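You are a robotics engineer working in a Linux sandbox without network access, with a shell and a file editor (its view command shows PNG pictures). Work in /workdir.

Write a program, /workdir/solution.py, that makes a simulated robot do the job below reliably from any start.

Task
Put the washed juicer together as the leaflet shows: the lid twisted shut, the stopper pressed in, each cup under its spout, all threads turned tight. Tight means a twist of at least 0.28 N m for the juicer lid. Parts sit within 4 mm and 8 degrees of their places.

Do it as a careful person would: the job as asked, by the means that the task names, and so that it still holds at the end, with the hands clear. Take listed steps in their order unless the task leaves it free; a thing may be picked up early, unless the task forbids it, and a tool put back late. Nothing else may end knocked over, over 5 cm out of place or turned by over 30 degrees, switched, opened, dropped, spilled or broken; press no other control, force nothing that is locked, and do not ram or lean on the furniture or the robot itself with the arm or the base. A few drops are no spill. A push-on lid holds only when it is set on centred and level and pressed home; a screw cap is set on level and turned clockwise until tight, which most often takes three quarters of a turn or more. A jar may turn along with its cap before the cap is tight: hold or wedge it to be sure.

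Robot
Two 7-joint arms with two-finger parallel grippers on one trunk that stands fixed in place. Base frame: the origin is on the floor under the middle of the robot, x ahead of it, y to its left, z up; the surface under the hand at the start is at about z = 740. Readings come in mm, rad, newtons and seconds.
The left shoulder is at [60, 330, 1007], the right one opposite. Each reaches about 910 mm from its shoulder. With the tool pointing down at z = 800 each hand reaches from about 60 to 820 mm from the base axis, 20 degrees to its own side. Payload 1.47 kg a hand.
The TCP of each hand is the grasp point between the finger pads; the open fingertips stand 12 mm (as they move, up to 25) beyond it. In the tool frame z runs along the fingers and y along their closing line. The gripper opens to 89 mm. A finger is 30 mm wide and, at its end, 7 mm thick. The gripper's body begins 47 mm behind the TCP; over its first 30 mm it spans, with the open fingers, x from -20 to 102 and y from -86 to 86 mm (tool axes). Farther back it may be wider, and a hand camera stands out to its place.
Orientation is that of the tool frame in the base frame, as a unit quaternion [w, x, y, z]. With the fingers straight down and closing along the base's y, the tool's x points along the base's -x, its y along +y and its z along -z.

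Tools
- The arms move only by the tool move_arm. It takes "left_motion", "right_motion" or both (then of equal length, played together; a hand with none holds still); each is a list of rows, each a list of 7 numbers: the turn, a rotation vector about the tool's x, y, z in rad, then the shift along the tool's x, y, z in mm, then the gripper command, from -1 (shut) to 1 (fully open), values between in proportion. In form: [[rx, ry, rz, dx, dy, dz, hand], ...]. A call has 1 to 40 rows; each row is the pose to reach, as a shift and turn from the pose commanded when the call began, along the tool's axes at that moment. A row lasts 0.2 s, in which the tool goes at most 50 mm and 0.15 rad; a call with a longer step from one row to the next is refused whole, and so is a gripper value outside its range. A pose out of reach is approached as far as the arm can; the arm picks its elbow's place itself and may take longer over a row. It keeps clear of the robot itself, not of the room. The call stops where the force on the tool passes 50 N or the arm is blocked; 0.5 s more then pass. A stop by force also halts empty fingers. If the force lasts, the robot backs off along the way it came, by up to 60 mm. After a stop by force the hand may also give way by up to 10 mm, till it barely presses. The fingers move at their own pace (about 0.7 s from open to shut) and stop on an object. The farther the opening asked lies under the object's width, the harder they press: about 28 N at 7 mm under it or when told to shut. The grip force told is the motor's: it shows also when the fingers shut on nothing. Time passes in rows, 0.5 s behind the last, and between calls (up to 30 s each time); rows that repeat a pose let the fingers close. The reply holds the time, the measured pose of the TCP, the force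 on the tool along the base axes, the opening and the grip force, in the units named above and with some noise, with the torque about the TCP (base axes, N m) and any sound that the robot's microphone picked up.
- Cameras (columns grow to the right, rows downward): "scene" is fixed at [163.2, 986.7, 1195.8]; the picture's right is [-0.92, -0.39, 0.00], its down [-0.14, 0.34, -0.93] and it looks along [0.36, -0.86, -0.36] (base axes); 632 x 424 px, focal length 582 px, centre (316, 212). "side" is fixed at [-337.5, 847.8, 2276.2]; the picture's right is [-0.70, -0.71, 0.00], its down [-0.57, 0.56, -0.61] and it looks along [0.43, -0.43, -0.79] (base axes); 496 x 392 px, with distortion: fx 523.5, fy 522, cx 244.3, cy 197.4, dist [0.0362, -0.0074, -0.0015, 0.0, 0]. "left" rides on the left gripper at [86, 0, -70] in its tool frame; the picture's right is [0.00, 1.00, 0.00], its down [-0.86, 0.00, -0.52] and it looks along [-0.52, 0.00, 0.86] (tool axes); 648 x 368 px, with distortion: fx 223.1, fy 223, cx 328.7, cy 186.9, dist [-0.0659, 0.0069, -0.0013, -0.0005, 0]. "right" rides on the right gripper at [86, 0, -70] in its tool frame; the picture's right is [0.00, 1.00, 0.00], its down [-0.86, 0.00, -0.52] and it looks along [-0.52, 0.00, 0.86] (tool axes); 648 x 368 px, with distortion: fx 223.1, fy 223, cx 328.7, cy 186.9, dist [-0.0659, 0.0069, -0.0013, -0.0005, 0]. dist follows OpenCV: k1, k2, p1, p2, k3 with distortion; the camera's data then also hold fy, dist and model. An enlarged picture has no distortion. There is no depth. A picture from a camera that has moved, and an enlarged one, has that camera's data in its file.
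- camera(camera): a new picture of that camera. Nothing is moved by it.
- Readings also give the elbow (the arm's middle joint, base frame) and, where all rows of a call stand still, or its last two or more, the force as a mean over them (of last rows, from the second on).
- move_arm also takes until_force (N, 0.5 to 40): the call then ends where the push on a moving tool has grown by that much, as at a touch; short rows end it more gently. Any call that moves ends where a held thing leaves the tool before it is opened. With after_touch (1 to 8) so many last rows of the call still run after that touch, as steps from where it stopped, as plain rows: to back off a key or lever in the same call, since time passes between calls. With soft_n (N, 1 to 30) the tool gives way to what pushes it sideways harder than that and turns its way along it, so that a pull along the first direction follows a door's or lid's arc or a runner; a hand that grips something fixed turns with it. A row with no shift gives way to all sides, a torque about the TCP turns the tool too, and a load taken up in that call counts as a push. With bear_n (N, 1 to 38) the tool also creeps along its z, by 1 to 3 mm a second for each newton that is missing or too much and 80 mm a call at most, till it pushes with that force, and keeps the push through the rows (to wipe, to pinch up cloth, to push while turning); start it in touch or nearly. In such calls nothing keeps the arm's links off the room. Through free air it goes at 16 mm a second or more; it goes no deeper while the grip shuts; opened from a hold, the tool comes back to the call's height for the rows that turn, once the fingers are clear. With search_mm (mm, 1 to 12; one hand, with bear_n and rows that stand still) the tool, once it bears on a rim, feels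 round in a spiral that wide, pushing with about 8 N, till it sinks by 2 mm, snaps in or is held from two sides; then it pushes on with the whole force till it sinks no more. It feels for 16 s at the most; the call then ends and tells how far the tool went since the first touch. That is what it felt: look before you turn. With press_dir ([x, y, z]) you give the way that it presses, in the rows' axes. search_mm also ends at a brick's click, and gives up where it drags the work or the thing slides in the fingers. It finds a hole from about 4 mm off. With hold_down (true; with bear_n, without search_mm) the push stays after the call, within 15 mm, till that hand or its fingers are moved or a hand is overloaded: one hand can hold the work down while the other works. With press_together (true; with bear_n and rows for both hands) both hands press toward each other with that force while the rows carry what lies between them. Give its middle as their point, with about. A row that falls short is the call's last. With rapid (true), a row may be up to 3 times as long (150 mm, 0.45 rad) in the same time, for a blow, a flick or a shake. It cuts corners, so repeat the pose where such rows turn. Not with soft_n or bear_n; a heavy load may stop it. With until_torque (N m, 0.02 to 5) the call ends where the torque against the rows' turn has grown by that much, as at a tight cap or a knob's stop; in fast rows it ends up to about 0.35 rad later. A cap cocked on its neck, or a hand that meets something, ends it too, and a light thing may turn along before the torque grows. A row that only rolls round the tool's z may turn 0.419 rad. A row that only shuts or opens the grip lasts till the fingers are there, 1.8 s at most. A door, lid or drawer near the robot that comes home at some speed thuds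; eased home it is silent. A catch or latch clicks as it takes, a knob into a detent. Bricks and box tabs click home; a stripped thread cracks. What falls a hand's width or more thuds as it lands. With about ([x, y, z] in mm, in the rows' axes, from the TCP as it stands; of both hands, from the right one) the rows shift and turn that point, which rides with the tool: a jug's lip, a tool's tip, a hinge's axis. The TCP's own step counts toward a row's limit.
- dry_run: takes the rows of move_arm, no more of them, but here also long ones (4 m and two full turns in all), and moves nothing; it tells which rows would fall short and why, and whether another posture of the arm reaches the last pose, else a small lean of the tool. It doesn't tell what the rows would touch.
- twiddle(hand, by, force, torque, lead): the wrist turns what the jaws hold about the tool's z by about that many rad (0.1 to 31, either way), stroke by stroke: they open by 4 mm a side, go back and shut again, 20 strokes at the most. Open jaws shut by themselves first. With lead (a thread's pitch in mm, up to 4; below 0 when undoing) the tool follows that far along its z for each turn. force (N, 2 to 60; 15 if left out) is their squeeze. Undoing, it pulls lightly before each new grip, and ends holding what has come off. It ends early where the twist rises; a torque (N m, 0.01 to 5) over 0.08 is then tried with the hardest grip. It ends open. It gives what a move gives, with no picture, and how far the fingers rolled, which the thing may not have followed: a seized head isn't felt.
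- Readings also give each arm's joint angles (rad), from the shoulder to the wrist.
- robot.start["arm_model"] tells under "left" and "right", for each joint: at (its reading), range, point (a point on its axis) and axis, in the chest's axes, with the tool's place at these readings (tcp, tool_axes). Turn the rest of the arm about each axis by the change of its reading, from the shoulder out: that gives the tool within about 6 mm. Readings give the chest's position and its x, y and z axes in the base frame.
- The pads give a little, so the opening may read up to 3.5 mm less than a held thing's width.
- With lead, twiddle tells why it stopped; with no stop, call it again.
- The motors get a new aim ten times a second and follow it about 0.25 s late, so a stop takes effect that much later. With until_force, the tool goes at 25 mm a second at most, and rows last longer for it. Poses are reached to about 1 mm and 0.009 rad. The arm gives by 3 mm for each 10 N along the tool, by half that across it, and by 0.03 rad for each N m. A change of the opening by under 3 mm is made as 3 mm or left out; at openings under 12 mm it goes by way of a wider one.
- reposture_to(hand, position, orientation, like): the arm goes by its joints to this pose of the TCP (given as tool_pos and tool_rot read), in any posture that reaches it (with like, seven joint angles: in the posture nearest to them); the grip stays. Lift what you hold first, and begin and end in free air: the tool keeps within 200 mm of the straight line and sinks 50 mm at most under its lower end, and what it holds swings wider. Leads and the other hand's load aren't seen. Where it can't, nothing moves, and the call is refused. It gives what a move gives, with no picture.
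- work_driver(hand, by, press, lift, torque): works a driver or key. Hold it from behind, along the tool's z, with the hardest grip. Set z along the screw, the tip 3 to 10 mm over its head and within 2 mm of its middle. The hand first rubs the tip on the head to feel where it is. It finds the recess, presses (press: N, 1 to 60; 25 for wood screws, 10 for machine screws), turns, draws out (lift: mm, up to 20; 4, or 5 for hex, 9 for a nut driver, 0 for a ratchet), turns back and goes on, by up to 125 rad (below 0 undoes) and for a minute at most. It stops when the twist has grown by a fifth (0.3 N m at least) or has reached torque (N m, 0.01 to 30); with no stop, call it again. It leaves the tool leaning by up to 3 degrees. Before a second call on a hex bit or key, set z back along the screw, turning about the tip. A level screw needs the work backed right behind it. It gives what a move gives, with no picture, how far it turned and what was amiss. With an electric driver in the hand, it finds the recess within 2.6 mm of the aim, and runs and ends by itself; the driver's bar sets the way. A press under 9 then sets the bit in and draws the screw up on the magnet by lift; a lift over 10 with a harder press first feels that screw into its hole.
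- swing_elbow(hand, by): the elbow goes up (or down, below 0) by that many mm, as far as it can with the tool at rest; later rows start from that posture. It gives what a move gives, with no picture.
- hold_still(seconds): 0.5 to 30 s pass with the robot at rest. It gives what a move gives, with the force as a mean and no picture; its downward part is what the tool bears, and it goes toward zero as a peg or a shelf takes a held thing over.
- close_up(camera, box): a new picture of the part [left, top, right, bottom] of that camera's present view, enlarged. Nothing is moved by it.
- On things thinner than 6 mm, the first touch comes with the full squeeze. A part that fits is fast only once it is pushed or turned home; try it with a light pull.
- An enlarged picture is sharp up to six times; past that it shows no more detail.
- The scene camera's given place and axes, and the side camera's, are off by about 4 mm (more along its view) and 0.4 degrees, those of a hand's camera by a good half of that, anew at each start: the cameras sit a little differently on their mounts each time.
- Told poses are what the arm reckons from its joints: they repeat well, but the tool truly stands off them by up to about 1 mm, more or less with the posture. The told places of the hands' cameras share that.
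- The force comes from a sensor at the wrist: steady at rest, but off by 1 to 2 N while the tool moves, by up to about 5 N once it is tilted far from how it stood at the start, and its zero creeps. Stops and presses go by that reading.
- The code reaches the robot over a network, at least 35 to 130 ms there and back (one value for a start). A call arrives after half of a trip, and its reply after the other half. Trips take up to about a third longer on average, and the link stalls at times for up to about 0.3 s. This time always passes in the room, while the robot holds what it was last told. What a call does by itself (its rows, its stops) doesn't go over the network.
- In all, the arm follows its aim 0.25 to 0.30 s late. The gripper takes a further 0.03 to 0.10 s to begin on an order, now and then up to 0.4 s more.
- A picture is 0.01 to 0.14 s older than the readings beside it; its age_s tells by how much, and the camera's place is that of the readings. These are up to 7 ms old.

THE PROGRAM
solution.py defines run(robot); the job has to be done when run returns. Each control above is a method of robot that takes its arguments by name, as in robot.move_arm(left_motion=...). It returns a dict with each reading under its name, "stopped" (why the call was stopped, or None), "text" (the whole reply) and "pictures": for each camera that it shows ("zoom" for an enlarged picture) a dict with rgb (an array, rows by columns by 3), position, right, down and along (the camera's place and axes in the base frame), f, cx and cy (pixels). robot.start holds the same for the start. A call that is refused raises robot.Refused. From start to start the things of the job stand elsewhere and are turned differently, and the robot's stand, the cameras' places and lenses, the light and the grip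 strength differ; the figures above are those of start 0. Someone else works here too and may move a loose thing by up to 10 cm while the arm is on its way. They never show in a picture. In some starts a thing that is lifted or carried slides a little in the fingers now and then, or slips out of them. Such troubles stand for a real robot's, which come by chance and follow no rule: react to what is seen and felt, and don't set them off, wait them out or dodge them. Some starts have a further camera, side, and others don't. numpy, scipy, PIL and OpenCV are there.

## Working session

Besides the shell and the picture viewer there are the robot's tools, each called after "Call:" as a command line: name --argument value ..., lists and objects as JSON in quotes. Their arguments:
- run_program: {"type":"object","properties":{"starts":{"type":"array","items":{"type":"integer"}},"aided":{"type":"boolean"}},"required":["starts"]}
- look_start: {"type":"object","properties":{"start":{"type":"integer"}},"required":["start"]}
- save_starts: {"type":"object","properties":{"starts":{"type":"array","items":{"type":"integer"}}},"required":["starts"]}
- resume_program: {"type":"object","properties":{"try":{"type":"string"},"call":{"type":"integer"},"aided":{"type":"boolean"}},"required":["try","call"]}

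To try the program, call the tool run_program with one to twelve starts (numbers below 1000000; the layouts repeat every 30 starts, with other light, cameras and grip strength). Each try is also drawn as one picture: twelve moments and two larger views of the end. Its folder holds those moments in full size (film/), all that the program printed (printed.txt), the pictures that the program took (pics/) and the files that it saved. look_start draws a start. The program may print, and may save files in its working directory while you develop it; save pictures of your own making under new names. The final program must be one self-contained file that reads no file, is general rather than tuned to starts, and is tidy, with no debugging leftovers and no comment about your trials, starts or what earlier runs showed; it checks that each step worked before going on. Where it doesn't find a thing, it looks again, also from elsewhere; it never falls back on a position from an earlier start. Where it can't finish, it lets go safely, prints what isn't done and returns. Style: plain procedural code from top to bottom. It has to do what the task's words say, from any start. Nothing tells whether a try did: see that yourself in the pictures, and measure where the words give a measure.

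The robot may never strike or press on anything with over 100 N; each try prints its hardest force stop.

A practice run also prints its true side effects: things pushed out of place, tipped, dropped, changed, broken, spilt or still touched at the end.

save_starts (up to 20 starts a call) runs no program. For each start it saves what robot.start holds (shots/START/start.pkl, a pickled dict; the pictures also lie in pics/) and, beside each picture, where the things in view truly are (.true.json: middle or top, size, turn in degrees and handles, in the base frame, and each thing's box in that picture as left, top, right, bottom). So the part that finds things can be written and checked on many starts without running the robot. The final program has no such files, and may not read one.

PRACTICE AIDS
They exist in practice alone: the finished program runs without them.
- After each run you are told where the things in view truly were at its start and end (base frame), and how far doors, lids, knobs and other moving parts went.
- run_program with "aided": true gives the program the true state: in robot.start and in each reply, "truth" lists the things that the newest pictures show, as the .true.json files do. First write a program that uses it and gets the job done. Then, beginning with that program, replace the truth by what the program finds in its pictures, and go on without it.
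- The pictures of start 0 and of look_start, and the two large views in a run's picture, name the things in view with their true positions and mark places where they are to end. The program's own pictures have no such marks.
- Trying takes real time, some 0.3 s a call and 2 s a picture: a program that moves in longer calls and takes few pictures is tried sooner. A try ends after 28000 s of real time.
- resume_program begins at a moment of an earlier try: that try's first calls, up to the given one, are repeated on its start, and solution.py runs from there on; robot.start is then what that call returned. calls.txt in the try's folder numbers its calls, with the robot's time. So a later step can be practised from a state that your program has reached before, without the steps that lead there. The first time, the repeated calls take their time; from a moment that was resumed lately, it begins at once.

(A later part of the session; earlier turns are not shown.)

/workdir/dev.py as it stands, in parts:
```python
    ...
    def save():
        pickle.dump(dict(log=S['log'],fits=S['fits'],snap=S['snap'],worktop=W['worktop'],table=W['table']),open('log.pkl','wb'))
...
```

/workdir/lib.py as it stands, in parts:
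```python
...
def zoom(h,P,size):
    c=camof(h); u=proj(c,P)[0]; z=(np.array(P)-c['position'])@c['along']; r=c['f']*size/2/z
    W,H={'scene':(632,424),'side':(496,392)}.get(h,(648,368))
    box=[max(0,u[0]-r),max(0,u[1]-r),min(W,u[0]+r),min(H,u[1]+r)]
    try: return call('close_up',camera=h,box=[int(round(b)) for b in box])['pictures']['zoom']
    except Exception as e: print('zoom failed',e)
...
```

```bash
cd /workdir && cat src/e_see.py
```

```text
# ---------------------------------------------------------------- seeing
# A model is a dict of part names and their poses in one frame.

def make_view(hand, picture, distance):
    """A picture with all that is needed to hold models against it."""
    image = cv2.GaussianBlur(np.sqrt(picture["rgb"].astype(np.float32) + 6), (0, 0), max(1.0, 0.3 * picture["f"] / distance))
    red, green, blue = 2 * np.log(image).transpose(2, 0, 1)
    return dict(hand=hand, camera=tool(hand) @ world["mount"][hand], image=image, fields={},
                colours=np.dstack([red - green, blue - green, (red + green + blue) / 3]),
                noise=np.median(np.linalg.norm(image[2:] - image[:-2], axis=2)) + 0.03,
                focal=picture["f"], centre=np.array([picture["cx"], picture["cy"]]),
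                grippers=[(tool(each), opening(each)) for each in HANDS])


def look(hand, points):
    """An enlarged picture of these points from the hand's camera."""
    local = carried(inverse(tool(hand) @ world["mount"][hand]), points)
    rays = local[:, :2] / np.maximum(local[:, 2:], 20)
    rays *= 1 - 0.06 * np.minimum((rays ** 2).sum(axis=1, keepdims=True), 2.2)
    lens = world["lens"][hand]
    pixels = rays * lens["f"] + (lens["cx"], lens["cy"])
    size = np.array(lens["rgb"].shape[1::-1])
    low = np.clip(pixels.min(axis=0) - 4, 0, size - 30)
    high = np.clip(pixels.max(axis=0) + 4, low + 30, size)
    reply = call("close_up", camera=hand, box=[int(value) for value in (*low, *high)])
    return make_view(hand, reply["pictures"]["zoom"], local[:, 2].mean())


def worktop_colour(views):
    """The colour of the worktop, the warmest large surface; it stands in for a white balance."""
    colours = np.vstack([view["colours"][::4, ::4].reshape(-1, 3) for view in views])
    by_warmth = colours[np.argsort(colours[:, 0] - colours[:, 1])]
    return np.median(by_warmth[int(0.65 * len(colours)):int(0.88 * len(colours))], axis=0)


def project(view, points, poses=np.eye(4), tangents=None):
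    """The pixels of a model's points at one or many poses; with tangents also the directions across them."""
    into = (inverse(view["camera"]) @ poses).astype(np.float32)
    axes = np.swapaxes(into[..., :3, :3], -1, -2)
    local = np.asarray(points, np.float32) @ axes + into[..., None, :3, 3]
    rays = local[..., :2] / np.maximum(local[..., 2:], 1)
    pixels = rays * np.float32(view["focal"]) + view["centre"].astype(np.float32)
    if tangents is None:
        return pixels
    along = tangents.astype(np.float32) @ axes
    along = unit(along[..., :2] - rays * along[..., 2:] + 1e-6)
    return pixels, along[..., ::-1] * np.float32((1, -1))


def sample(image, pixels):
    """The image's values at these pixels; zero outside it."""
    flat = pixels.reshape(-1, 2).astype(np.float32)
    grid = np.resize(flat, (len(flat) // 1000 + 1, 1000, 2))
    values = cv2.remap(image, grid, None, cv2.INTER_LINEAR).reshape(-1, image.shape[2])
    return values[:len(flat)].reshape(*pixels.shape[:-1], image.shape[2])


def in_picture(view, pixels):
    return ((pixels > 5) & (pixels < np.array(view["image"].shape[1::-1]) - 6)).all(axis=-1)


def unhidden(view, points, things):
    """Which points the camera sees past the grippers and past these things, a model in the base frame."""
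    eye = view["camera"][:3, 3]
    shown = in_picture(view, project(view, points))
    steps = np.minimum(np.arange(1.5, 260, 2.0), np.linalg.norm(eye - points[shown], axis=1, keepdims=True))
    rays = points[shown, None] + unit(eye - points[shown])[:, None] * steps[..., None]
    blocked = np.zeros(rays.shape[:2], bool)
    for pose, width in view["grippers"]:
        x, y, z = (carried(inverse(pose), rays) - (0, 0, fingertip(width))).transpose(2, 0, 1)
        blocked |= (abs(x) < 17) & (abs(y) > width / 2 - 1) & (abs(y) < width / 2 + 10 - z / 4) & (z < 1) & (z > -50)
        blocked |= (abs(x) < 24) & (abs(y) < 60 + 0.36 * width) & (z < -47) & (z > -300)
    for name, pose in things.items():
        local = carried(inverse(pose), rays)
        for x, y, inner, outer, bottom, top in PARTS[name].get("opaque", PARTS[name]["body"]):
            level = (local[..., 2] > bottom) & (local[..., 2] < top - 0.3)
            away = np.hypot(local[level, 0] - x, local[level, 1] - y)
            blocked[level] |= (away >= inner) & (away < outer - 0.3)
    shown[shown] = ~blocked.any(axis=1)
    return shown


def flank_edges(eye, low_radius, bottom, high_radius, top):
    """The two lines along which an upright cylinder or cone stands out as seen from the eye."""
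    radius = low_radius + (high_radius - low_radius) * (eye[2] - bottom) / (top - bottom)
    spread = np.degrees(np.arccos(np.clip(radius / np.hypot(*eye[:2]), -1, 1)))
    angles = bearing(eye) + np.array([spread, -spread]) if 45 < spread < 150 else []
    return [path([(*arc(low_radius, angle)[0], bottom), (*arc(high_radius, angle)[0], top)], 0, 3) for angle in angles]


def features(view, model, pose, others, ball=(0, 0, 0, np.inf)):
    """What shows of a model within a ball, in its own frame: edge points, and painted spots with their colours."""
    things = {**others, **{name: pose @ place for name, place in model.items()}}
    edges, paints = [], []
    for name, place in model.items():
        eye = carried(inverse(pose @ place), view["camera"][:3, 3])
        looks = looks_of(name, toppled(pose @ place))
        flanks = [edge for each in looks.get("flanks", []) for edge in flank_edges(eye, *each)]
        own = np.vstack([edges_of(name, toppled(pose @ place)), *flanks])
        own = own[np.sum(own[:, 6:] * (eye - own[:, :3]), axis=1) >= 0]
        own = own[carried(pose @ place, own[:, :3])[:, 2] > world["table"] + looks.get("cradle", -np.inf)]
        edges.append(np.c_[carried(place, own[:, :3]), own[:, 3:6] @ place[:3, :3].T])
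        paints += [(*point, *COLOURS[colour]) for colour, points in looks["paint"] for point in carried(place, points)]
    near = [rows[np.linalg.norm(rows[:, :3] - ball[:3], axis=1) < ball[3]] for rows in (np.vstack(edges), np.array(paints))]
    return [rows[unhidden(view, carried(pose, rows[:, :3]), things)] for rows in near]


def edge_field(view, blur):
    """The direction of the picture's edges at twice its angle, as vectors that are short where there is none."""
    blur = max(0.6, round(blur * 2) / 2)
    if blur not in view["fields"]:
        dy, dx = np.gradient(view["image"], axis=(0, 1))
        xx, yy, xy = (cv2.GaussianBlur((a * b).sum(axis=2), (0, 0), blur) for a, b in ((dx, dx), (dy, dy), (dx, dy)))
        field = np.dstack([xx - yy, 2 * xy]) / (xx + yy + 2 * view["noise"] ** 2 + (xx + yy).mean() * 0.3)[..., None]
        view["fields"][blur] = field.astype(np.float32)
    return view["fields"][blur]


def colour_match(view, seen, wanted):
    """How near colours seen in a view are to the wanted ones with their spreads, from 0 to 1."""
    off = (seen - world["worktop"][view["hand"]] - wanted[..., :3]) / wanted[..., 3:]
    return np.exp(-0.5 * (off ** 2).sum(axis=-1))


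def likeness(view, edges, paints, poses, grain):
    """How well the edges and the colours of a view agree with a model at each pose: two values from 0 to 1."""
    shape, colour = np.zeros(len(poses)), np.full(len(poses), 0.7)
    if len(edges):
        distance = np.linalg.norm(carried(poses[len(poses) // 2], edges[:, :3].mean(axis=0)) - view["camera"][:3, 3])
        pixels, across = project(view, edges[:, :3], poses, edges[:, 3:6])
        found = sample(edge_field(view, 0.5 * grain * view["focal"] / distance), pixels)
        x, y = across[..., 0], across[..., 1]
        shape = (found[..., 0] * (x * x - y * y) + found[..., 1] * 2 * x * y).mean(axis=1)
    if len(paints) > 2:
        colour = colour_match(view, sample(view["colours"], project(view, paints[:, :3], poses)), paints[:, 3:]).mean(axis=1)
    return shape, colour


def match_edges(view, edges, pose, reach):
    """For each edge point, the nearest strong edge of the picture within reach across it."""
    pixels, across = project(view, edges[:, :3], pose, edges[:, 3:6])
    scale = view["focal"] / carried(inverse(view["camera"]) @ pose, edges[:, :3])[:, 2]
    widths = np.maximum(reach * scale, 1.6)[:, None]
    steps = np.arange(-np.ceil(widths.max()) - 1.5, np.ceil(widths.max()) + 1.6, 0.5)
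    line = pixels[:, None] + across[:, None] * steps[:, None]
    profile = sum(sample(view["image"], line + across[:, None, ::-1] * (aside, -aside)) for aside in (-2, 0, 2)) / 3
    slope = np.linalg.norm(profile[:, 4:] - profile[:, :-4], axis=2) / view["noise"]
    before, here, after, steps = slope[:, :-2], slope[:, 1:-1], slope[:, 2:], steps[3:-3]
    peaks = (here > before) & (here >= after) & (here > 1.8) & (np.abs(steps) <= widths)
    best = (peaks * np.sqrt(here) * np.exp(-(steps / widths) ** 2)).argmax(axis=1)
    before, here, after, found = (values[np.arange(len(edges)), best] for values in (before, here, after, peaks))
    offset = steps[best] + 0.25 * (before - after) / np.minimum(before - 2 * here + after, -1e-6) * found
    weight = found * np.minimum(1, np.sqrt(here / 8)) / scale
    return pixels + across * offset[:, None], across * weight[:, None]


def refine(views, shown, pose, spread, change, reaches, mount_spread=np.zeros(6)):
    """Draw a model's edges onto those of the pictures; with a spread for it the camera's mount gives way too.

    The pose may be off by about spread along and about its own axes. Returns its change and the mount's.
    """
    spreads = np.r_[spread, mount_spread]
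    values = np.r_[change, np.zeros(6)] / np.maximum(spreads, 1e-9)

    def seen_with(trial):
        return [dict(view, camera=nudged(view["camera"], (trial * spreads)[6:])) for view in views]

    def misses(trial, matches):
        moved = nudged(pose, (trial * spreads)[:6])
        return np.concatenate([np.sum((project(view, edges[:, :3], moved) - aim) * across, axis=1)
                               for view, edges, (aim, across) in zip(seen_with(trial), shown, matches)])

    for reach in reaches:
        matches = [match_edges(view, edges, nudged(pose, (values * spreads)[:6]), reach)
                   for view, edges in zip(seen_with(values), shown)]
        miss = misses(values, matches)
        slopes = np.array([(misses(values + 0.02 * axis, matches) - miss) / 0.02 if size else 0 * miss
                           for axis, size in zip(np.eye(12), spreads)])
        step = np.zeros(12)
        for _ in range(4):
            weighted = slopes / (1 + ((miss + step @ slopes) / (0.3 * reach)) ** 2)
            step = -np.linalg.solve(weighted @ slopes.T + np.eye(12), weighted @ miss + values)
        values = values + step
    return (values * spreads)[:6], (values * spreads)[6:]


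def fit(views, model, pose, spread, others, tries=3000, ball=(0, 0, 0, np.inf)):
    """The pose within about the spread at which a model suits the views best, and how well it does."""
    spread = np.array(spread, float)
    shown = [features(view, model, pose, others, ball) for view in views]
    changes, width = np.zeros((1, 6)), 1.0
    for grain, kept in ((max(1.5, spread[:3].max() / 4), 40), (1.5, 10), (0.8, 1)):
        parents = np.resize(changes, (tries, 6))
        changes = np.vstack([changes, parents + RANDOM.normal(size=(tries, 6)) * spread * width])
        poses = nudged(pose, changes)
        scores = np.mean([np.dot((1, 0.3), likeness(view, edges[::len(edges) // 150 + 1], paints, poses, grain))
                          for view, (edges, paints) in zip(views, shown)], axis=0)
        scores -= 0.004 * ((changes / np.maximum(spread, 1e-9)) ** 2).sum(axis=1)
        changes, width, tries = changes[np.argsort(-scores)[:kept]], width / 3.5, tries * 2 // 3
    shown = [features(view, model, nudged(pose, changes[0]), others, ball) for view in views]
    if min(len(edges) for edges, _ in shown) < 12:
        return pose, 0.0
    change, _ = refine(views, [edges for edges, _ in shown], pose, spread, changes[0], (1.5, 1.2, 0.9, 0.9))
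    pose = nudged(pose, change)
    marks = [likeness(view, edges, paints, pose[None], 0.8) for view, (edges, paints) in zip(views, shown)]
    return pose, min(shape[0] * (0.35 + 0.65 * np.sqrt(colour[0])) for shape, colour in marks)


def leeway(name, pose, reach):
    """The spread of a loose part's pose; one that stands flat only moves over the floor."""
    turn = (1 + reach / 2) * ("symmetry" in PARTS[name])
    return (reach, reach, 1.0, 0, 0, turn) if lean_of(pose) < 1 else (*[1 + reach / 3] * 3, 2, 2, turn)


def fit_loose(views, name, pose, reach, tries=3000):
    """Fit a part that may be off by about the reach, and may face the wrong way if its sides look alike."""
    found = [fit(views, alone(name), pose @ upright(yaw=yaw), leeway(name, pose, reach), scene(without=[name]), tries)
             for yaw in PARTS[name].get("alike", [0])]
    return max(found, key=lambda each: each[1])


def resting(name, tilt, roll):
    """A part's pose at this tilt and roll with its middle at the origin, and how high that lies over the floor."""
    pose = frame(axes=rotation([0, tilt, 0])) @ upright(-UP * height_of(name) / 2, roll)
    return pose, -lowest(name, pose)


def orange_share(view, name, pose):
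    """How well a small part's outline coincides with the orange patch that lies there, from 0 to 1."""
    match = colour_match(view, view["colours"], np.array(COLOURS["orange"]))
    _, patches = cv2.connectedComponents((match > 0.03).astype(np.uint8))
    hull = cv2.convexHull(project(view, hull_of(name), pose).round().astype(np.int32))
    inside = cv2.fillConvexPoly(np.zeros(patches.shape, np.uint8), hull, 1) > 0
    patch = np.isin(patches, patches[inside]) & (patches > 0)
    return (patch & inside).sum() / max((patch | inside).sum(), 1)


def fit_fallen(views, name, place, reach, tries):
    """Fit a part near a place, trying each way that it may stand, lean or lie there."""
    part, found = PARTS[name], []
    ways = [(0, 0, heading) for heading in range(0, part.get("symmetry", 30), 30)]
    ways += [(*rest, heading) for rest in part.get("fallen", {}).get("rests", []) for heading in range(0, 360, 30)]
    for tilt, roll, heading in ways:
        pose, height = resting(name, tilt, roll)
        spread = (reach, reach, 3, *((3, 6, 10) if tilt else (6, 6, 10 * ("symmetry" in part))))
        start = upright(place if place[2] > world["table"] + 60 else (*place[:2], floor_under(name) + height + 1), heading)
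        middle, mark = fit(views, {name: pose}, start, spread, scene(without=[name]), tries)
        if part["paint"][0][0] == "orange":
            mark *= 0.2 + np.mean([orange_share(view, name, middle @ pose) for view in views])
        found.append((middle @ pose, mark))
    return max(found, key=lambda each: each[1] * (1 + 0.4 * toppled(each[0])))


def alone(name):
    return {name: np.eye(4)}


def stack():
    """The motor with all that is fitted on it and is not hidden by the lid."""
    hidden = UNDER_LID if "lid" in world["fitted"] else ()
    return {"motor": np.eye(4), **{name: place for name, place in world["fitted"].items() if name not in hidden}}


def scene(without=()):
    return {name: pose_of(name) for name in world["poses"] if name not in without}


def worktop_places(z, spacing):
    return np.stack(np.meshgrid(np.arange(200, 900, spacing), np.arange(-700, 700, spacing), z), -1).reshape(-1, 3)


def bare_places(views):
    """Places where these views show nothing but worktop, short of its far right end by the wall."""
    places = worktop_places(world["table"], 30.0)
    disc = np.vstack([spots(radius, 0, 12) for radius in (15, 35, 55)])
    bare = np.zeros(len(places), bool)
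    for view in views:
        pixels = project(view, places[:, None] + disc)
        off = sample(view["colours"], pixels) - world["worktop"][view["hand"]]
        bare |= (in_picture(view, pixels) & (np.abs(off) < (0.1, 0.14, 0.7)).all(axis=2)).all(axis=1)
    return places[bare & (places[:, 0] < 620) & (places[:, 1] > min(-300, places[bare, 1].min(initial=0) + 50))]


def hunt(views, name):
    """Search whole views for a part that stands somewhere on the worktop; its likeliest poses with their marks."""
    part = PARTS[name]
    rounds = np.vstack([ring(*each) for each in part.get("rings", []) if each[2] <= 0] or [np.zeros((0, 9))])
    paints = np.array([(*point, *COLOURS[colour]) for colour, points in part["paint"] for point in points])
    places = worktop_places(floor_under(name), 3.0)
    peaks = []
    for view in views:
        within = places[in_picture(view, project(view, places + UP * height_of(name)))]
        poses = nudged(np.eye(4), np.c_[within, 0 * within])
        scores = np.dot((1, 0.4), likeness(view, rounds[::len(rounds) // 50 + 1], paints, poses, 3.0))
        for _ in range(5 if len(within) else 0):
            best = scores.argmax()
            peaks.append((scores[best], poses[best], view))
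            scores[np.linalg.norm(within - within[best], axis=1) < 14] = -1
    found = []
    for _, pose, view in sorted(peaks, key=lambda peak: -peak[0])[:7]:
        if "symmetry" in part:
            changes = RANDOM.normal(size=(3000, 6)) * (2, 2, 0, 0, 0, 0)
            changes[:, 5] = (np.arange(3000) / 3000 - 0.5) * part["symmetry"]
            edges, poses = edges_of(name), nudged(pose, changes)
            pose = poses[np.dot((1, 0.3), likeness(view, edges[::len(edges) // 150 + 1], paints, poses, 2.0)).argmax()]
        found.append(fit_loose([view], name, pose, 2, 200))
    return found


def nearness(name, places):
    """How likely a lost part is to be at these places, by where it was last seen."""
    return np.exp(-np.linalg.norm((places - world["last seen"].get(name, places))[..., :2], axis=-1) / 200)


def hunt_fallen(views, name):
    """Search whole views for a part that may have toppled, where its colour shows; its likeliest poses with their marks."""
    colour = np.array(COLOURS[looks_of(name, True)["paint"][0][0]])
    places = worktop_places(world["table"] + min(girth(name), height_of(name)), 4.0)
    things = columns()
    away = np.hypot(places[:, :1] - things[:, 0], places[:, 1:2] - things[:, 1])
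    places = places[((away > things[:, 3]) | (away < things[:, 2])).all(axis=1)]
    peaks = []
    for view in views:
        within = places[in_picture(view, project(view, places))]
        patches = project(view, within[:, None] + spots(girth(name) / 2, 0))
        scores = colour_match(view, sample(view["colours"], patches), colour).mean(axis=1) * nearness(name, within)
        for _ in range(8 if len(within) else 0):
            best = scores.argmax()
            peaks.append((scores[best], within[best], view))
            scores[np.linalg.norm(within - within[best], axis=1) < 0.4 * height_of(name) + 8] = 0
    peaks.sort(key=lambda peak: -peak[0])
    return [fit_fallen([view], name, place, 2 + height_of(name) / 8, 300) for _, place, view in peaks[:6]]
```

```bash
cd /workdir && cat src/f_find.py src/g_job.py
```

```text
# ---------------------------------------------------------------- finding things

def around(model, pose, margin):
    """Points that enclose a model with a margin."""
    hull = np.vstack([carried(pose @ place, hull_of(name)) for name, place in model.items()])
    return np.vstack([hull + shift for shift in (*np.eye(3) * margin, *np.eye(3) * -margin)])


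def survey(aside):
    """Pictures of the whole worktop, two from each hand."""
    views = []
    for hand in HANDS:
        y = SIDE[hand] * (270 + aside)
        for x in (350, 510):
            travel(hand, frame((x, y, 1130), pointing(0, 30)))
            views.append(look(hand, [(*corner, world["table"] + 20) for corner in oblong(190, 340, x + 80, y)]))
        world["worktop"].setdefault(hand, worktop_colour(views[-2:]))
        rest(hand)
    return views


def least_mark(name, pose):
    """The mark from which a loose part counts as recognised; some show few edges when they lie."""
    return FAIR_MARK - 0.03 if looks_of(name, toppled(pose)).get("faint") else GOOD_MARK


def vacant(name, pose):
    """Whether no known thing stands where this part seems to be."""
    return all(np.linalg.norm((middle_of(name, pose) - middle_of(other, place))[:2]) > girth(name) / 2 + girth(other)
               for other, place in scene().items())


def examine(name, place):
    """Look closely, from two sides, at a part near this place that may stand, lean or lie; gives its pose and mark."""
    hand, views = HANDS[int(place[1] < 0)], []
    size = np.hypot(height_of(name) / 2, radius_of(name))
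    for aside, tilt in ((-35, 10), (35, 35)):
        travel(hand, view_pose(hand, place, pointing(azimuth(hand, place) + aside, tilt), 130 + size))
        views.append(look(hand, place + np.r_[np.eye(3), -np.eye(3)] * (size + 22)))
    rest(hand)
    pose, mark = fit_fallen(views, name, place, 4 + size / 12, 1500)
    if lean_of(pose) < 2.5 and not toppled(pose):
        pose = upright(middle_of(name, pose) - UP * height_of(name) / 2, yaw_of(pose))
    return pose, mark


def find_stray(views, name):
    """Find a part that has fallen or was moved, by a close look at its seat and the likeliest places in these views."""
    guesses = [(mark, middle_of(name, pose)) for pose, mark in hunt(views, name) + hunt_fallen(views, name) if vacant(name, pose)]
    seat, examined = middle_of(name, seat_of(name)) + UP * 3, []
    if name in world["last seen"] and nearness(name, seat) > 0.85:
        guesses.append((1.0, seat))
    for _, place in sorted(guesses, key=lambda guess: -guess[0] * nearness(name, guess[1])):
        if len(examined) < 3 and all(np.linalg.norm(place - other) > 12 for other in examined):
            examined.append(place)
            pose, mark = examine(name, place)
            if mark > least_mark(name, pose) and (place is seat or vacant(name, pose)):
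                world["poses"][name] = pose
                return


def find_missing(name):
    """Look all over the worktop for the things whose place is not known; tells whether the motor and this part are."""
    for aside in (0, -90, 60):
        missing = [each for each in PARTS if each not in world["poses"]]
        if not missing:
            break
        views = survey(aside)
        world["bare"] = np.vstack([world["bare"], bare_places(views)])
        standing = [each for each in missing if each == "motor" or each not in world["last seen"]]
        found = [(mark, each, pose) for each in standing for pose, mark in hunt(views, each)]
        for mark, each, pose in sorted(found, key=lambda entry: -entry[0]):
            if mark > GOOD_MARK + 0.05 and each not in world["poses"] and vacant(each, pose):
                world["poses"][each] = at_height(pose, floor_under(each))
        for each in missing:
            if each not in world["poses"] and "motor" in world["poses"] and (each == name or each in world["last seen"]):
                find_stray(views, each)
    return {"motor", name} <= set(world["poses"])


def calibrate(hand):
    """Work out how the camera sits on the hand, and the worktop's height, from views all round the motor."""
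    views, model = [], alone("motor")
    target = world["poses"]["motor"][:3, 3] + UP * 110
    for turn, tilt, distance in ((-75, 10, 200), (-35, 30, 260), (0, 5, 190), (35, 30, 260), (75, 10, 200)):
        travel(hand, view_pose(hand, target, pointing(azimuth(hand, target) + turn, tilt), distance))
        views.append(look(hand, around(model, world["poses"]["motor"], 8)))
    rest(hand)
    others = scene(without=model)
    pose, mark = fit_loose(views[2:3], "motor", world["poses"]["motor"], 5)
    shown = [features(view, model, pose, others)[0] for view in views]
    change, mount = refine(views, shown, pose, (3, 3, 4, 0, 0, 2), np.zeros(6), (6, 5, 4, 3, 2, 1.2, 0.8, 0.8),
                           (3, 3, 4, 0.4, 0.4, 0.4))
    pose = nudged(pose, change)
    marks = [likeness(dict(view, camera=nudged(view["camera"], mount)), edges, [], pose[None], 0.8)[0][0]
             for view, edges in zip(views, shown)]
    if min(mark, *marks) < GOOD_MARK:
        lose("motor")
    world["mount"][hand] = nudged(world["mount"][hand], mount)
    world["heights"][hand] = pose[2, 3]
    world["table"] = np.mean([TABLE, *world["heights"].values()])
    world["poses"]["motor"] = pose
    for name, place in world["poses"].items():
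        world["poses"][name] = at_height(place, floor_under(name))


def sight(hand, name):
    """Look at a loose part from above, to see that it still stands where it did."""
    pose = world["poses"][name]
    target = carried(pose, UP * height_of(name) * 0.8)
    travel(hand, view_pose(hand, target, pointing(azimuth(hand, target), 30), 150 + radius_of(name)))
    view = look(hand, around(alone(name), pose, 22))
    world["poses"][name], mark = fit_loose([view], name, pose, 7)
    if mark < least_mark(name, pose):
        lose(name)
    return view


def seat_ball(name):
    """The part of the stack that a part goes into: a ball in the motor's frame."""
    x, y, _ = PARTS[name]["seat"]
    return x, y, PARTS[name]["entry"] - 12, girth(name) + 38


def in_hand(hand):
    """The part that a hand holds, as a model in the base frame."""
    name = world["holding"][hand]
    return {name: tool(hand) @ world["load"]} if name else {}


def find_stack(hand, name):
    """See where the motor stands now, above all around this part's seat; returns the close view, if it is there."""
    model, others = stack(), {**scene(without=stack()), **in_hand(hand)}
    for reach, tries, wanted in ((3, 1000, FAIR_MARK + 0.04), (45, 30000, GOOD_MARK)):
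        view = look(hand, around(model, world["poses"]["motor"], 20 + 2 * reach))
        pose, mark = fit([view], model, world["poses"]["motor"], (reach, reach, 0, 0, 0, 0.5 + reach / 6), others, tries)
        if mark > wanted:
            break
    else:
        return None
    world["poses"]["motor"] = pose
    x, y, z, radius = seat_ball(name)
    seat = pose @ frame((x, y, z))
    view = look(hand, np.vstack([around(alone(name), seat_of(name), 12), carried(seat, spots(radius - 15, 0))]))
    model = {each: frame((-x, -y, -z)) @ place for each, place in model.items()}
    seat, mark = fit([view], model, seat, (1, 1, 0, 0, 0, 0.3), others, 500, (0, 0, 0, radius))
    if mark > GOOD_MARK:
        world["poses"]["motor"] = seat @ frame((-x, -y, -z))
    return view


def check_load(hand):
    """See how the part lies in the fingers, along which it may have slid."""
    name = world["holding"][hand]
    model, others = {name: world["load"]}, scene(without=[name])
    slides = np.arange(0, min(grip_depth(name), 35), 4.0)
    starts = [tool(hand) @ frame(slide_way(hand) * slide) for slide in slides]
    view = look(hand, np.vstack([around(model, starts[0], 10), around(model, starts[-1], 5)]))
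    turn = 0.3 if PARTS[name]["grip"]["width"] > 6 else 1.5
    found = []
    for slide, start in zip(slides, starts):
        spread = (1.5 + slide * lean_of(start) / 120, 0.7, 1.7 if slide else 0.7, turn, 1.5, turn)
        pose, mark = fit([view], model, start, spread, others, 1500)
        found.append((mark - 0.05 * (slide > 0), pose))
    if max(mark for mark, _ in found) < (GOOD_MARK + 0.08 if "wall" in PARTS[name]["grip"] else FAIR_MARK + 0.04):
        pose, mark = fit([view], model, starts[1], (7, 1.5, 4, 2 * turn, 6, 2 * turn), others, 15000)
        found.append((mark - 0.05, pose))
    mark, pose = max(found, key=lambda each: each[0])
    if mark < FAIR_MARK:
        raise Setback("it was not recognised in the fingers")
    world["load"] = inverse(tool(hand)) @ pose @ world["load"]


def peek_pose(hand, name, above):
    """A pose near the one above the seat from which the camera sees the seat past the held part."""
    things, ball, points = columns(without=[name]), seat_ball(name), hand_points(hand)
    options = []
    for away, angle, rise in itertools.product(np.array((0.6, 1.2, 1.9)) * girth(name) + 12, range(0, 360, 45), (10, 40)):
        pose = shifted(above, (*arc(away, angle)[0], rise))
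        if strain(hand, pose) < np.inf and room(carried(pose, points), things * (1, 1, 0, 1, 1)) > 12:
            view = dict(camera=pose @ world["mount"][hand], focal=225, centre=np.array([300, 180]),
                        image=np.empty((360, 600, 0)), grippers=[(pose, opening(hand))])
            edges, _ = features(view, stack(), world["poses"]["motor"], {name: pose @ world["load"]}, ball)
            options.append((np.log(len(edges) + 1) - (away + rise) / 500 - strain(hand, pose) / 20, pose))
    return max(options, key=lambda option: option[0], default=(0, above))[1]


# ---------------------------------------------------------------- the job




def take(name, planner):
    """Pick a loose part up; returns the planner's plan of the grip."""
    plan = planner(name)
    if plan is None:
        raise Setback("there is no room to grip it")
    hand = plan["hand"]
    rest(OTHER[hand])
    first = sight(hand, name)
    plan = planner(name, [hand]) or plan
    grasp, width = plan["grasp"], plan["width"]
    set_grip(hand, width + PARTS[name]["grip"]["gap"])
    pose = world["poses"][name]
    travel(hand, shifted(pose @ grasp, way_out(name, pose, grasp)))
    second = look(hand, around(alone(name), pose, 12))
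    pose, mark = fit([first, second], alone(name), pose, leeway(name, pose, 2), scene(without=[name]), 1000)
    if mark < least_mark(name, pose) - 0.05:
        lose(name)
    world["poses"][name] = pose
    out = way_out(name, pose, grasp)
    move(hand, shifted(pose @ grasp, out), exact=True)
    if feel_way(hand, -out, 4, 6):
        if apart(tool(hand), pose @ grasp) > (7 if toppled(pose) else grip_depth(name) - 9):
            world["failed grips"].append(pose @ grasp)
            move(hand, shifted(pose @ grasp, out))
            raise Setback("the fingers met something on their way down")
        move(hand, shifted(tool(hand), unit(out) * 1.5))
    held = set_grip(hand, max(0, width - 8))
    if not max(width - 7, 1.5) < held < width + 4.5:
        world["failed grips"].append(pose @ grasp)
        let_go(hand, name, out)
        raise Setback("the fingers did not close on it")
    world["holding"][hand], world["load"] = name, inverse(tool(hand)) @ pose
    move(hand, lifted(name, pose) @ inverse(world["load"]), step=20)
    return plan


def let_go(hand, name, out):
    world["holding"][hand] = None
    set_grip(hand, opening(hand) + PARTS[name]["grip"]["gap"] - 2)
    feel_way(hand, out, 5, 10)


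def hold_bowl(name, working):
    """Press the bowl down with the free hand's fingertips, across from the spout that this part goes into."""
    hand, point = OTHER[working], rim_point(name)
    away = unit(point - seat_of(name)[:3, 3] * (1, 1, 0) - UP * point[2])
    points, options = gripper_points(0), []
    for heading, tilt in itertools.product(range(-90, 91, 10), range(0, 46, 5)):
        axes = pointing(heading, tilt)
        pose = frame(point - axes @ (-15 * min(1, tilt / 5), 0, fingertip(0)), axes)
        intrusion = max(0, ((point - carried(pose, points)) @ away).max() - 50)
        options.append((strain(hand, pose) + tilt / 15 + intrusion / 8, pose))
    pose = min(options, key=lambda option: option[0])[1]
    set_grip(hand, 0)
    travel(hand, shifted(pose, UP * 30))
    move(hand, shifted(pose, UP * 7), exact=True)
    world["pressing"][hand] = point
    touched = feel_way(hand, UP * -12, 1, 3)
    if not touched or abs(tool(hand)[2, 3] - pose[2, 3]) > 4:
        raise Setback("the free hand did not find the bowl's rim")
    bear(hand, [tool(hand)] * 5, 16, hold_down=True)


def release_bowl():
    """Lift the hand that holds the bowl down, if one does; its aim lies well below where it stands."""
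    for hand in list(world["pressing"]):
        del world["pressing"][hand]
        play(hand, [shifted(tool(hand), UP * rise) for rise in (20, 40, 60)])
        rest(hand)


def foot(hand):
    return (tool(hand) @ world["load"])[2, 3]


def turned(hand, angles):
    """The tool's poses when it turns the held part about its own upright axis."""
    axis = frame((tool(hand) @ world["load"])[:3, 3])
    return [axis @ upright(yaw=angle) @ inverse(axis) @ tool(hand) for angle in angles]


def over_seat(name, turn, z=None):
    """The tool's pose that holds the part upright over its seat, with its foot at z or clear of the stack."""
    seat = seat_of(name) @ upright(yaw=turn)
    return at_height(seat, z or passing_height(name, seat[:3, 3])) @ inverse(world["load"])


def insert(hand, name, turn):
    """Set the held part on its seat, by sight and then by feel; tells whether it went all the way down."""
    part = PARTS[name]
    travel(hand, peek_pose(hand, name, over_seat(name, turn)))
    check_load(hand)
    if find_stack(hand, name) is None:
        raise Setback("the juicer was not recognised")
    travel(hand, over_seat(name, turn))
    entry, home = world["table"] + part["entry"], seat_of(name)[2, 3] + part.get("thread", 0)
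    if foot(hand) > entry + 20 and feel_way(hand, UP * (entry + 12 - foot(hand)), 5, 6):
        return False
    check_load(hand)
    move(hand, over_seat(name, turn, entry + 5), step=5, exact=True)
    free, world["snapped"] = load_on(hand)[0], False
    if part.get("nested"):
        home = max(home, entry + foot(hand) - carried(tool(hand), gripper_points(opening(hand)))[:, 2].min())
    feel_way(hand, UP * (home - 5 - foot(hand)), 1.5, 3)
    if foot(hand) > home + 4.5 and part["push"] > 3:
        bear(hand, [tool(hand)] * 2, part["push"], search_mm=4)
    for sweep in (1, -1, -1) if "twist" in part else ():
        if foot(hand) > home + 2.5:
            bear(hand, turned(hand, np.linspace(0, sweep * part["twist"], 22)), 4, until_torque=0.1)
    if part["push"] > 10 and not world["snapped"]:
        bear(hand, [tool(hand)] * 8, part["push"])
    if part.get("snaps") and not world["snapped"] and foot(hand) < home + 4.5:
        bear(hand, [tool(hand)] * 8, part["push"] + 8)
    unload(hand, free)
    return world["snapped"] if part.get("snaps") else foot(hand) < home + 4.5


def twist_on(hand, slack):
    """The torque in N m about the held part's upright axis, beyond that of the slack reading."""
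    force, torque = np.subtract(load_on(hand), slack)
    lever = (tool(hand) - tool(hand) @ world["load"])[:3, 3] / 1000
    return (torque + np.cross(lever, force))[2]


def reachable_turn(hand, angles):
    return list(itertools.takewhile(lambda pose: strain(hand, pose) < 12, turned(hand, angles)))


def stroke(hand, sense, free):
    """The poses of the next stroke that turns the held part; takes a new grip first if the wrist is at its end."""
    angles = sense * np.arange(1, 41) * 1.3
    if len(reachable_turn(hand, angles)) < 15:
        name, width = world["holding"][hand], opening(hand)
        world["holding"][hand] = None
        set_grip(hand, width + 12)
        follow(hand, reachable_turn(hand, -sense * np.arange(1, 17) * 7.5))
        set_grip(hand, width - 8)
        world["holding"][hand] = name
        unload(hand, free)
    return reachable_turn(hand, angles) or [tool(hand)]


def tighten(hand, slack):
    """Turn on in small steps from where the thread has begun to bind; tells whether the twist got tight."""
    for _ in range(30):
        twist = twist_on(hand, slack)
        if twist >= TIGHT:
            return True
        play(hand, turned(hand, [-np.clip(8.0 * (TIGHT - twist), 0.5, 1.0)]))
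    return False


def screw_down(hand, name):
    """Turn the lid clockwise until it is tight, and tell whether that worked; if not, undo it again."""
    slack, total = load_on(hand), 0.0
    for _ in range(14):
        poses, before = stroke(hand, -1, slack[0]), yaw_of(tool(hand))
        tight = bear(hand, poses, PARTS[name]["push"], until_torque=0.3)["stopped"] and tighten(hand, slack)
        total += wrap(before - yaw_of(tool(hand)))
        unload(hand, slack[0])
        if tight and (total > 110 or foot(hand) < seat_of(name)[2, 3] + 2.5):
            return True
        if tight:
            break
    for _ in range(int(min(total, 200) / 40) + 1):
        follow(hand, stroke(hand, 1, slack[0]))
        unload(hand, slack[0])
    return False


def check_seat(hand, name, turn):
    """Look at a part on its seat, from several sides if need be; returns its pose if seen, and whether it sits right."""
    spread = (1.2, 1.2, 3, 1.5, 1.5, 2 * ("symmetry" in PARTS[name]))
    middle, seen = UP * height_of(name) / 2, None
    for aside, tilt in ((0, 10), (-50, 20), (50, 20)):
        world["poses"][name] = seat = seat_of(name) @ upright(yaw=turn)
        target = carried(seat, UP * height_of(name) * 0.9)
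        travel(hand, view_pose(hand, target, pointing(azimuth(hand, target) + aside, tilt), 130 + radius_of(name)))
        view = find_stack(hand, name)
        if view is None:
            continue
        seat = seat_of(name) @ upright(yaw=turn)
        pose, mark = fit([view], alone(name), seat, spread, scene(without=[name]))
        if mark < GOOD_MARK:
            continue
        seen = pose
        if np.linalg.norm(carried(pose, middle) - carried(seat, middle)) < 3.5 and lean_of(pose) < 5:
            return upright((*carried(pose, middle)[:2], seat[2, 3]), yaw_of(pose)), True
    return seen, False


def fit_part(name):
    plan = take(name, plan_grip)
    hand = plan["hand"]
    if PARTS[name].get("held_down"):
        outward = unit((seat_of(name) - pose_of("bowl"))[:3, 3] * (1, 1, 0))
        travel(hand, shifted(over_seat(name, plan["turn"]), outward * 50 + UP * 15))
        hold_bowl(name, hand)
    for _ in range(3):
        if insert(hand, name, plan["turn"]) and ("thread" not in PARTS[name] or screw_down(hand, name)):
            break
        move(hand, shifted(tool(hand), UP * (passing_height(name, seat_of(name)[:3, 3]) - foot(hand))), step=5)
    else:
        raise Setback("it would not go in")
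    pose = tool(hand) @ world["load"]
    world["poses"][name] = pose
    let_go(hand, name, way_out(name, pose, inverse(world["load"])))
    release_bowl()
    turn = yaw_of(pose) - yaw_of(seat_of(name))
    pose, seated = check_seat(hand, name, turn)
    if not seated and ("thread" in PARTS[name] or world["snapped"]):
        pose, seated = seat_of(name) @ upright(yaw=turn), True
    if pose is None:
        lose(name)
    world["poses"][name] = pose
    if not seated:
        raise Setback("it does not sit right")
    world["fitted"][name] = inverse(world["poses"]["motor"]) @ pose


def put_back(hand):
    """Set the part that is still in the fingers down where it was to stand."""
    name = world["holding"][hand]
    pose = world["poses"][name]
    travel(hand, lifted(name, pose) @ inverse(world["load"]))
    feel_way(hand, UP * (pose[2, 3] - 8 - foot(hand)), 2, 3)
    let_go(hand, name, way_out(name, pose, inverse(world["load"])))


def set_aside(name):
    """Take a part to a bare place, to stand it up or to get it out of the way."""
    plan = take(name, plan_aside)
    hand, pose = plan["hand"], plan["rest"]
    world["poses"][name] = pose
    travel(hand, lifted(name, pose) @ plan["grasp"])
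    if not toppled(pose):
        check_load(hand)
    put_back(hand)


def in_the_way(name):
    """The loose part that stands nearest to this one."""
    loose = set(world["poses"]) - {"motor", name, *world["fitted"]}
    middle = middle_of(name, pose_of(name))
    return min(loose, key=lambda other: np.linalg.norm(middle_of(other, pose_of(other)) - middle) - 2 * radius_of(other), default=name)


def clear_hands():
    """Bring both hands back to rest, empty and open."""
    for hand in HANDS:
        if world["holding"][hand]:
            put_back(hand)
    release_bowl()
    for hand in HANDS:
        rest(hand)
        set_grip(hand, FULL_OPENING)


def do_part(name):
    """Fit one part, starting afresh after each setback; tells whether it is done."""
    for attempt in range(8):
        try:
            if attempt or not world["poses"]:
                clear_hands()
            if not find_missing(name):
                print(f"{name}: not found")
                return False
            for hand in HANDS:
                if hand not in world["heights"]:
                    calibrate(hand)
            if not toppled(pose_of(name)) and plan_grip(name):
                fit_part(name)
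                return True
            set_aside(name if plan_aside(name) else in_the_way(name))
        except Setback as setback:
            print(f"{name}: {setback}")
    return False


def run(robot):
    world.clear()
    world.update({"robot": robot, "reading": robot.start, "lens": robot.start["pictures"], "arms": robot.start["arm_model"],
                  "mount": dict.fromkeys(HANDS, frame(CAMERA_PLACE, CAMERA_AXES)), "worktop": {}, "heights": {}, "table": TABLE,
                  "poses": {}, "bare": np.zeros((0, 3)), "last seen": {}, "fitted": {}, "snapped": False, "failed grips": [],
                  "asked": dict.fromkeys(HANDS, FULL_OPENING), "holding": dict.fromkeys(HANDS), "load": None, "pressing": {}})
    for name in ORDER:
        if not do_part(name):
            break
    for _ in range(2):
        try:
            clear_hands()
            break
        except Setback as setback:
            print(f"clearing the hands: {setback}")
    missing = [name for name in ORDER if name not in world["fitted"]]
    print("Not done: " + ", ".join(missing) if missing else "The juicer is put together.")
```

```bash
cd /workdir && ls pics | head -20; ls runs | tail -30; cat ev.sh; cat ev2.sh; awk 'length>120' core.py | wc -l; python -m pyflakes core.py 2>&1 | head
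```

```text
020_start12
020_start13
020_start14
020_start15
020_start16
020_start17
020_start18
020_start19
020_start20
020_start21
021_start52
021_start53
022_start52
023_start52
024_start0
024_start12
024_start16
024_start22
025_start22
026_start22
026_start28
027_start30
027_start31
027_start32
027_start33
028_start0
028_start13
029_start0
029_start14
029_start17
for d in /workdir/runs/$1_start*; do echo "== $(basename $d)"; grep -h "SLID\|EXAMINE\|RIGHTING\|DROP\|REFUSED\|POSTURE\|MOVED\|TILTED\|SETBACK\|left the\|leant\|blocked\|out of reach\|thud\|crack\|^\[[0-9]*\] end" $d/dev.txt | sed -e "s/\['black cup.*\] table/table/" -e 's/; the commanded pose.*//' | cut -c1-${2:-220}; done
for d in /workdir/runs/$1_start*; do echo "== $(basename $d)"; grep -h "EXAMINE\|RIGHTING\|REFUSED\|SETBACK\|leant\|crack\|blocked\|^\[[0-9]*\] end" $d/dev.txt | grep -v "on purpose" | sed -e "s/('true tilt',/T/; s/, 'err', array(/ /; s/\['black cup.*\] table/table/" | awk '/RIGHTING/{k=$3 $4 $6; if(k==last) next; last=k} !/RIGHTING/{last=""} {print}' | cut -c1-140 | head -${2:-45}; done
23
python3.13: No module named pyflakes
```

View /workdir/start0/pics/000_scene.png

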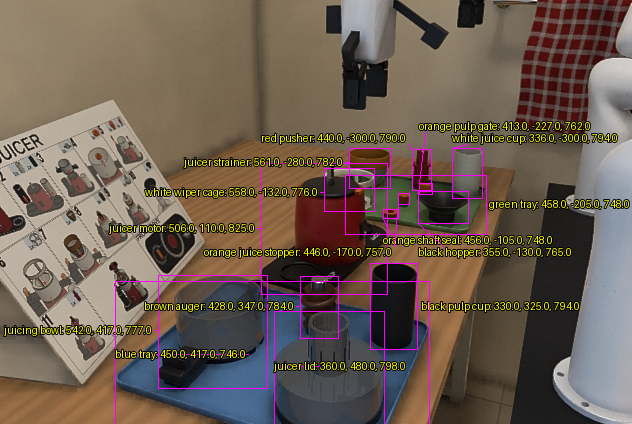

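```bash
cd /workdir && ls runs | head -12; ls runs/00[1-4]*/ ; ls runs/00[1-4]*/pics | head -40; ls *.png; grep -n "snap" runs/020_start13/dev.txt | cut -c1-330
```

```text
003_start15
004_start0
005_start0
006_start0
007_start0
008_start0
009_start0
010_start0
011_start0
012_start0
013_start18
013_start28
runs/003_start15/:
calls.txt
film
film.png
pics
printed.txt
solution.py

runs/004_start0/:
calls.txt
film
film.png
pics
printed.txt
solution.py
runs/003_start15/pics:
000_left.json
000_left.png
000_right.json
000_right.png
000_scene.json
000_scene.png
000_side.json
000_side.png
001_zoom.json
001_zoom.png
002_zoom.json
002_zoom.png
003_zoom.json
003_zoom.png
004_zoom.json
004_zoom.png
005_zoom.json
005_zoom.png
006_zoom.json
006_zoom.png
007_zoom.json
007_zoom.png
008_zoom.json
008_zoom.png
009_zoom.json
009_zoom.png
010_zoom.json
010_zoom.png

runs/004_start0/pics:
000_left.json
000_left.png
000_right.json
000_right.png
000_scene.json
000_scene.png
000_side.json
000_side.png
003_left.json
m.png
m2.png
m_left.png
m_right.png
149:[277] bear<insert<fit_part right {'bear_n': 28} foot 888.1 F [-6.2 -3.9 26.7] Tz 0.05 op 21.5 heard: snap
156:[288] set_grip<let_go<fit_part right {} tcp 923.4 F [ 0.3  0.3 -0.4] Tz 0.01 op 31.6 heard: snap
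```

```bash
cd /workdir && python - <<'E'
from PIL import Image
import glob
fs=sorted(glob.glob('runs/003_start15/pics/*zoom.png'))
ims=[Image.open(f).convert('RGB') for f in fs]
print([i.size for i in ims])
W=4; s=380
M=Image.new('RGB',(W*s,3*s))
for k,i in enumerate(ims):
    i=i.copy(); i.thumbnail((s,s)); M.paste(i,((k%W)*s,(k//W)*s))
M.save('m.png')
E
sed -n 140,160p runs/020_start13/dev.txt | cut -c1-260
```

```text
[(632, 424), (632, 424), (632, 424), (632, 424), (632, 424), (632, 424), (632, 424), (632, 424), (632, 424), (632, 424)]
[267] #91 find_stack motor mark 0.48 chg [ 0.3  0.1  0.   0.   0.  -0.3] err [-0.3 -0.2 -0.2] yaw -0.6 lean 0.0
[268] #92 find_stack motor mark 0.59 chg [-0.2 -0.1  0.   0.   0.   0.1] err [-0.6 -0.3 -0.2] yaw -0.5 lean 0.0
[271] #93 check_load stopper mark 0.62 chg [ 0.1  0.2 -0.1 -0.   0.2 -0. ] err [ 0.4 -0.2  0.2] yaw 8.4 lean 0.3
[271] #94 check_load stopper mark 0.51 chg [-1.2  0.1 -1.5 -0.  -0.5 -0. ] err [-1.3 -0.5 -2.5] yaw 8.4 lean 0.5
[271] #95 check_load stopper mark 0.44 chg [-2.7  0.1 -2.4 -0.  -1.4 -0. ] err [-3.  -1.  -5.5] yaw 8.4 lean 1.3
[271] #96 check_load stopper mark 0.31 chg [ 1.  -0.2  0.8  0.   0.5  0. ] err [  1.3   0.5 -12.7] yaw 8.4 lean 0.6
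[275] load_on<insert<fit_part right foot 905.3 F [ 0.4  0.3 -0.5] Tz 0.01
[276] feel_way<insert<fit_part right {'until_force': 3} foot 892.5 F [ 0.1  0.1 -0.5] Tz 0.02 op 21.5 stopped in row 12 (right hand): touch; the commanded pose now lies on the row's line, as far along as the tool got
[277] SLID stopper tool frame [-1.6  0.3 -3.5  0. ] base [-1.5 -0.7  3.5] z 905.0 bear<insert<fit_part
[277] bear<insert<fit_part right {'bear_n': 28} foot 888.1 F [-6.2 -3.9 26.7] Tz 0.05 op 21.5 heard: snap
[278] load_on<unload<insert right foot 888.1 F [-6.3 -4.  26.7] Tz 0.05
[280] load_on<unload<insert right foot 888.2 F [ 2.2  0.  13. ] Tz 0.03
[282] load_on<unload<insert right foot 888.2 F [3.9 1.1 7.5] Tz -0.06
[283] unload<insert<fit_part right {} foot 888.3 F [3.  1.6 4.4] Tz 0.03 op 21.5 heard: pop
[284] load_on<unload<insert right foot 888.3 F [2.7 1.7 4.3] Tz 0.03
[286] load_on<unload<insert right foot 888.3 F [2.3 1.3 3.2] Tz 0.04
[288] set_grip<let_go<fit_part right {} tcp 923.4 F [ 0.3  0.3 -0.4] Tz 0.01 op 31.6 heard: snap
[289] feel_way<let_go<fit_part right {'until_force': 10} tcp 950.8 F [ 0.   0.4 -0.2] Tz 0.01 op 31.6 
[296] #97 find_stack motor mark 0.51 chg [0.5 0.8 0.  0.  0.  0.6] err [-0.1  0.5 -0.2] yaw 0.1 lean 0.0
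[297] #98 find_stack motor mark 0.59 chg [-0.1 -0.3  0.   0.   0.   0. ] err [-0.3  0.2 -0.2] yaw 0.1 lean 0.0
[297] #99 check_seat stopper mark 0.81 chg [ 0.4 -0.4 -0.3  0.3  0.1  0. ] err [ 0.2 -0.8  0.6] yaw 9.1 lean 0.3
```

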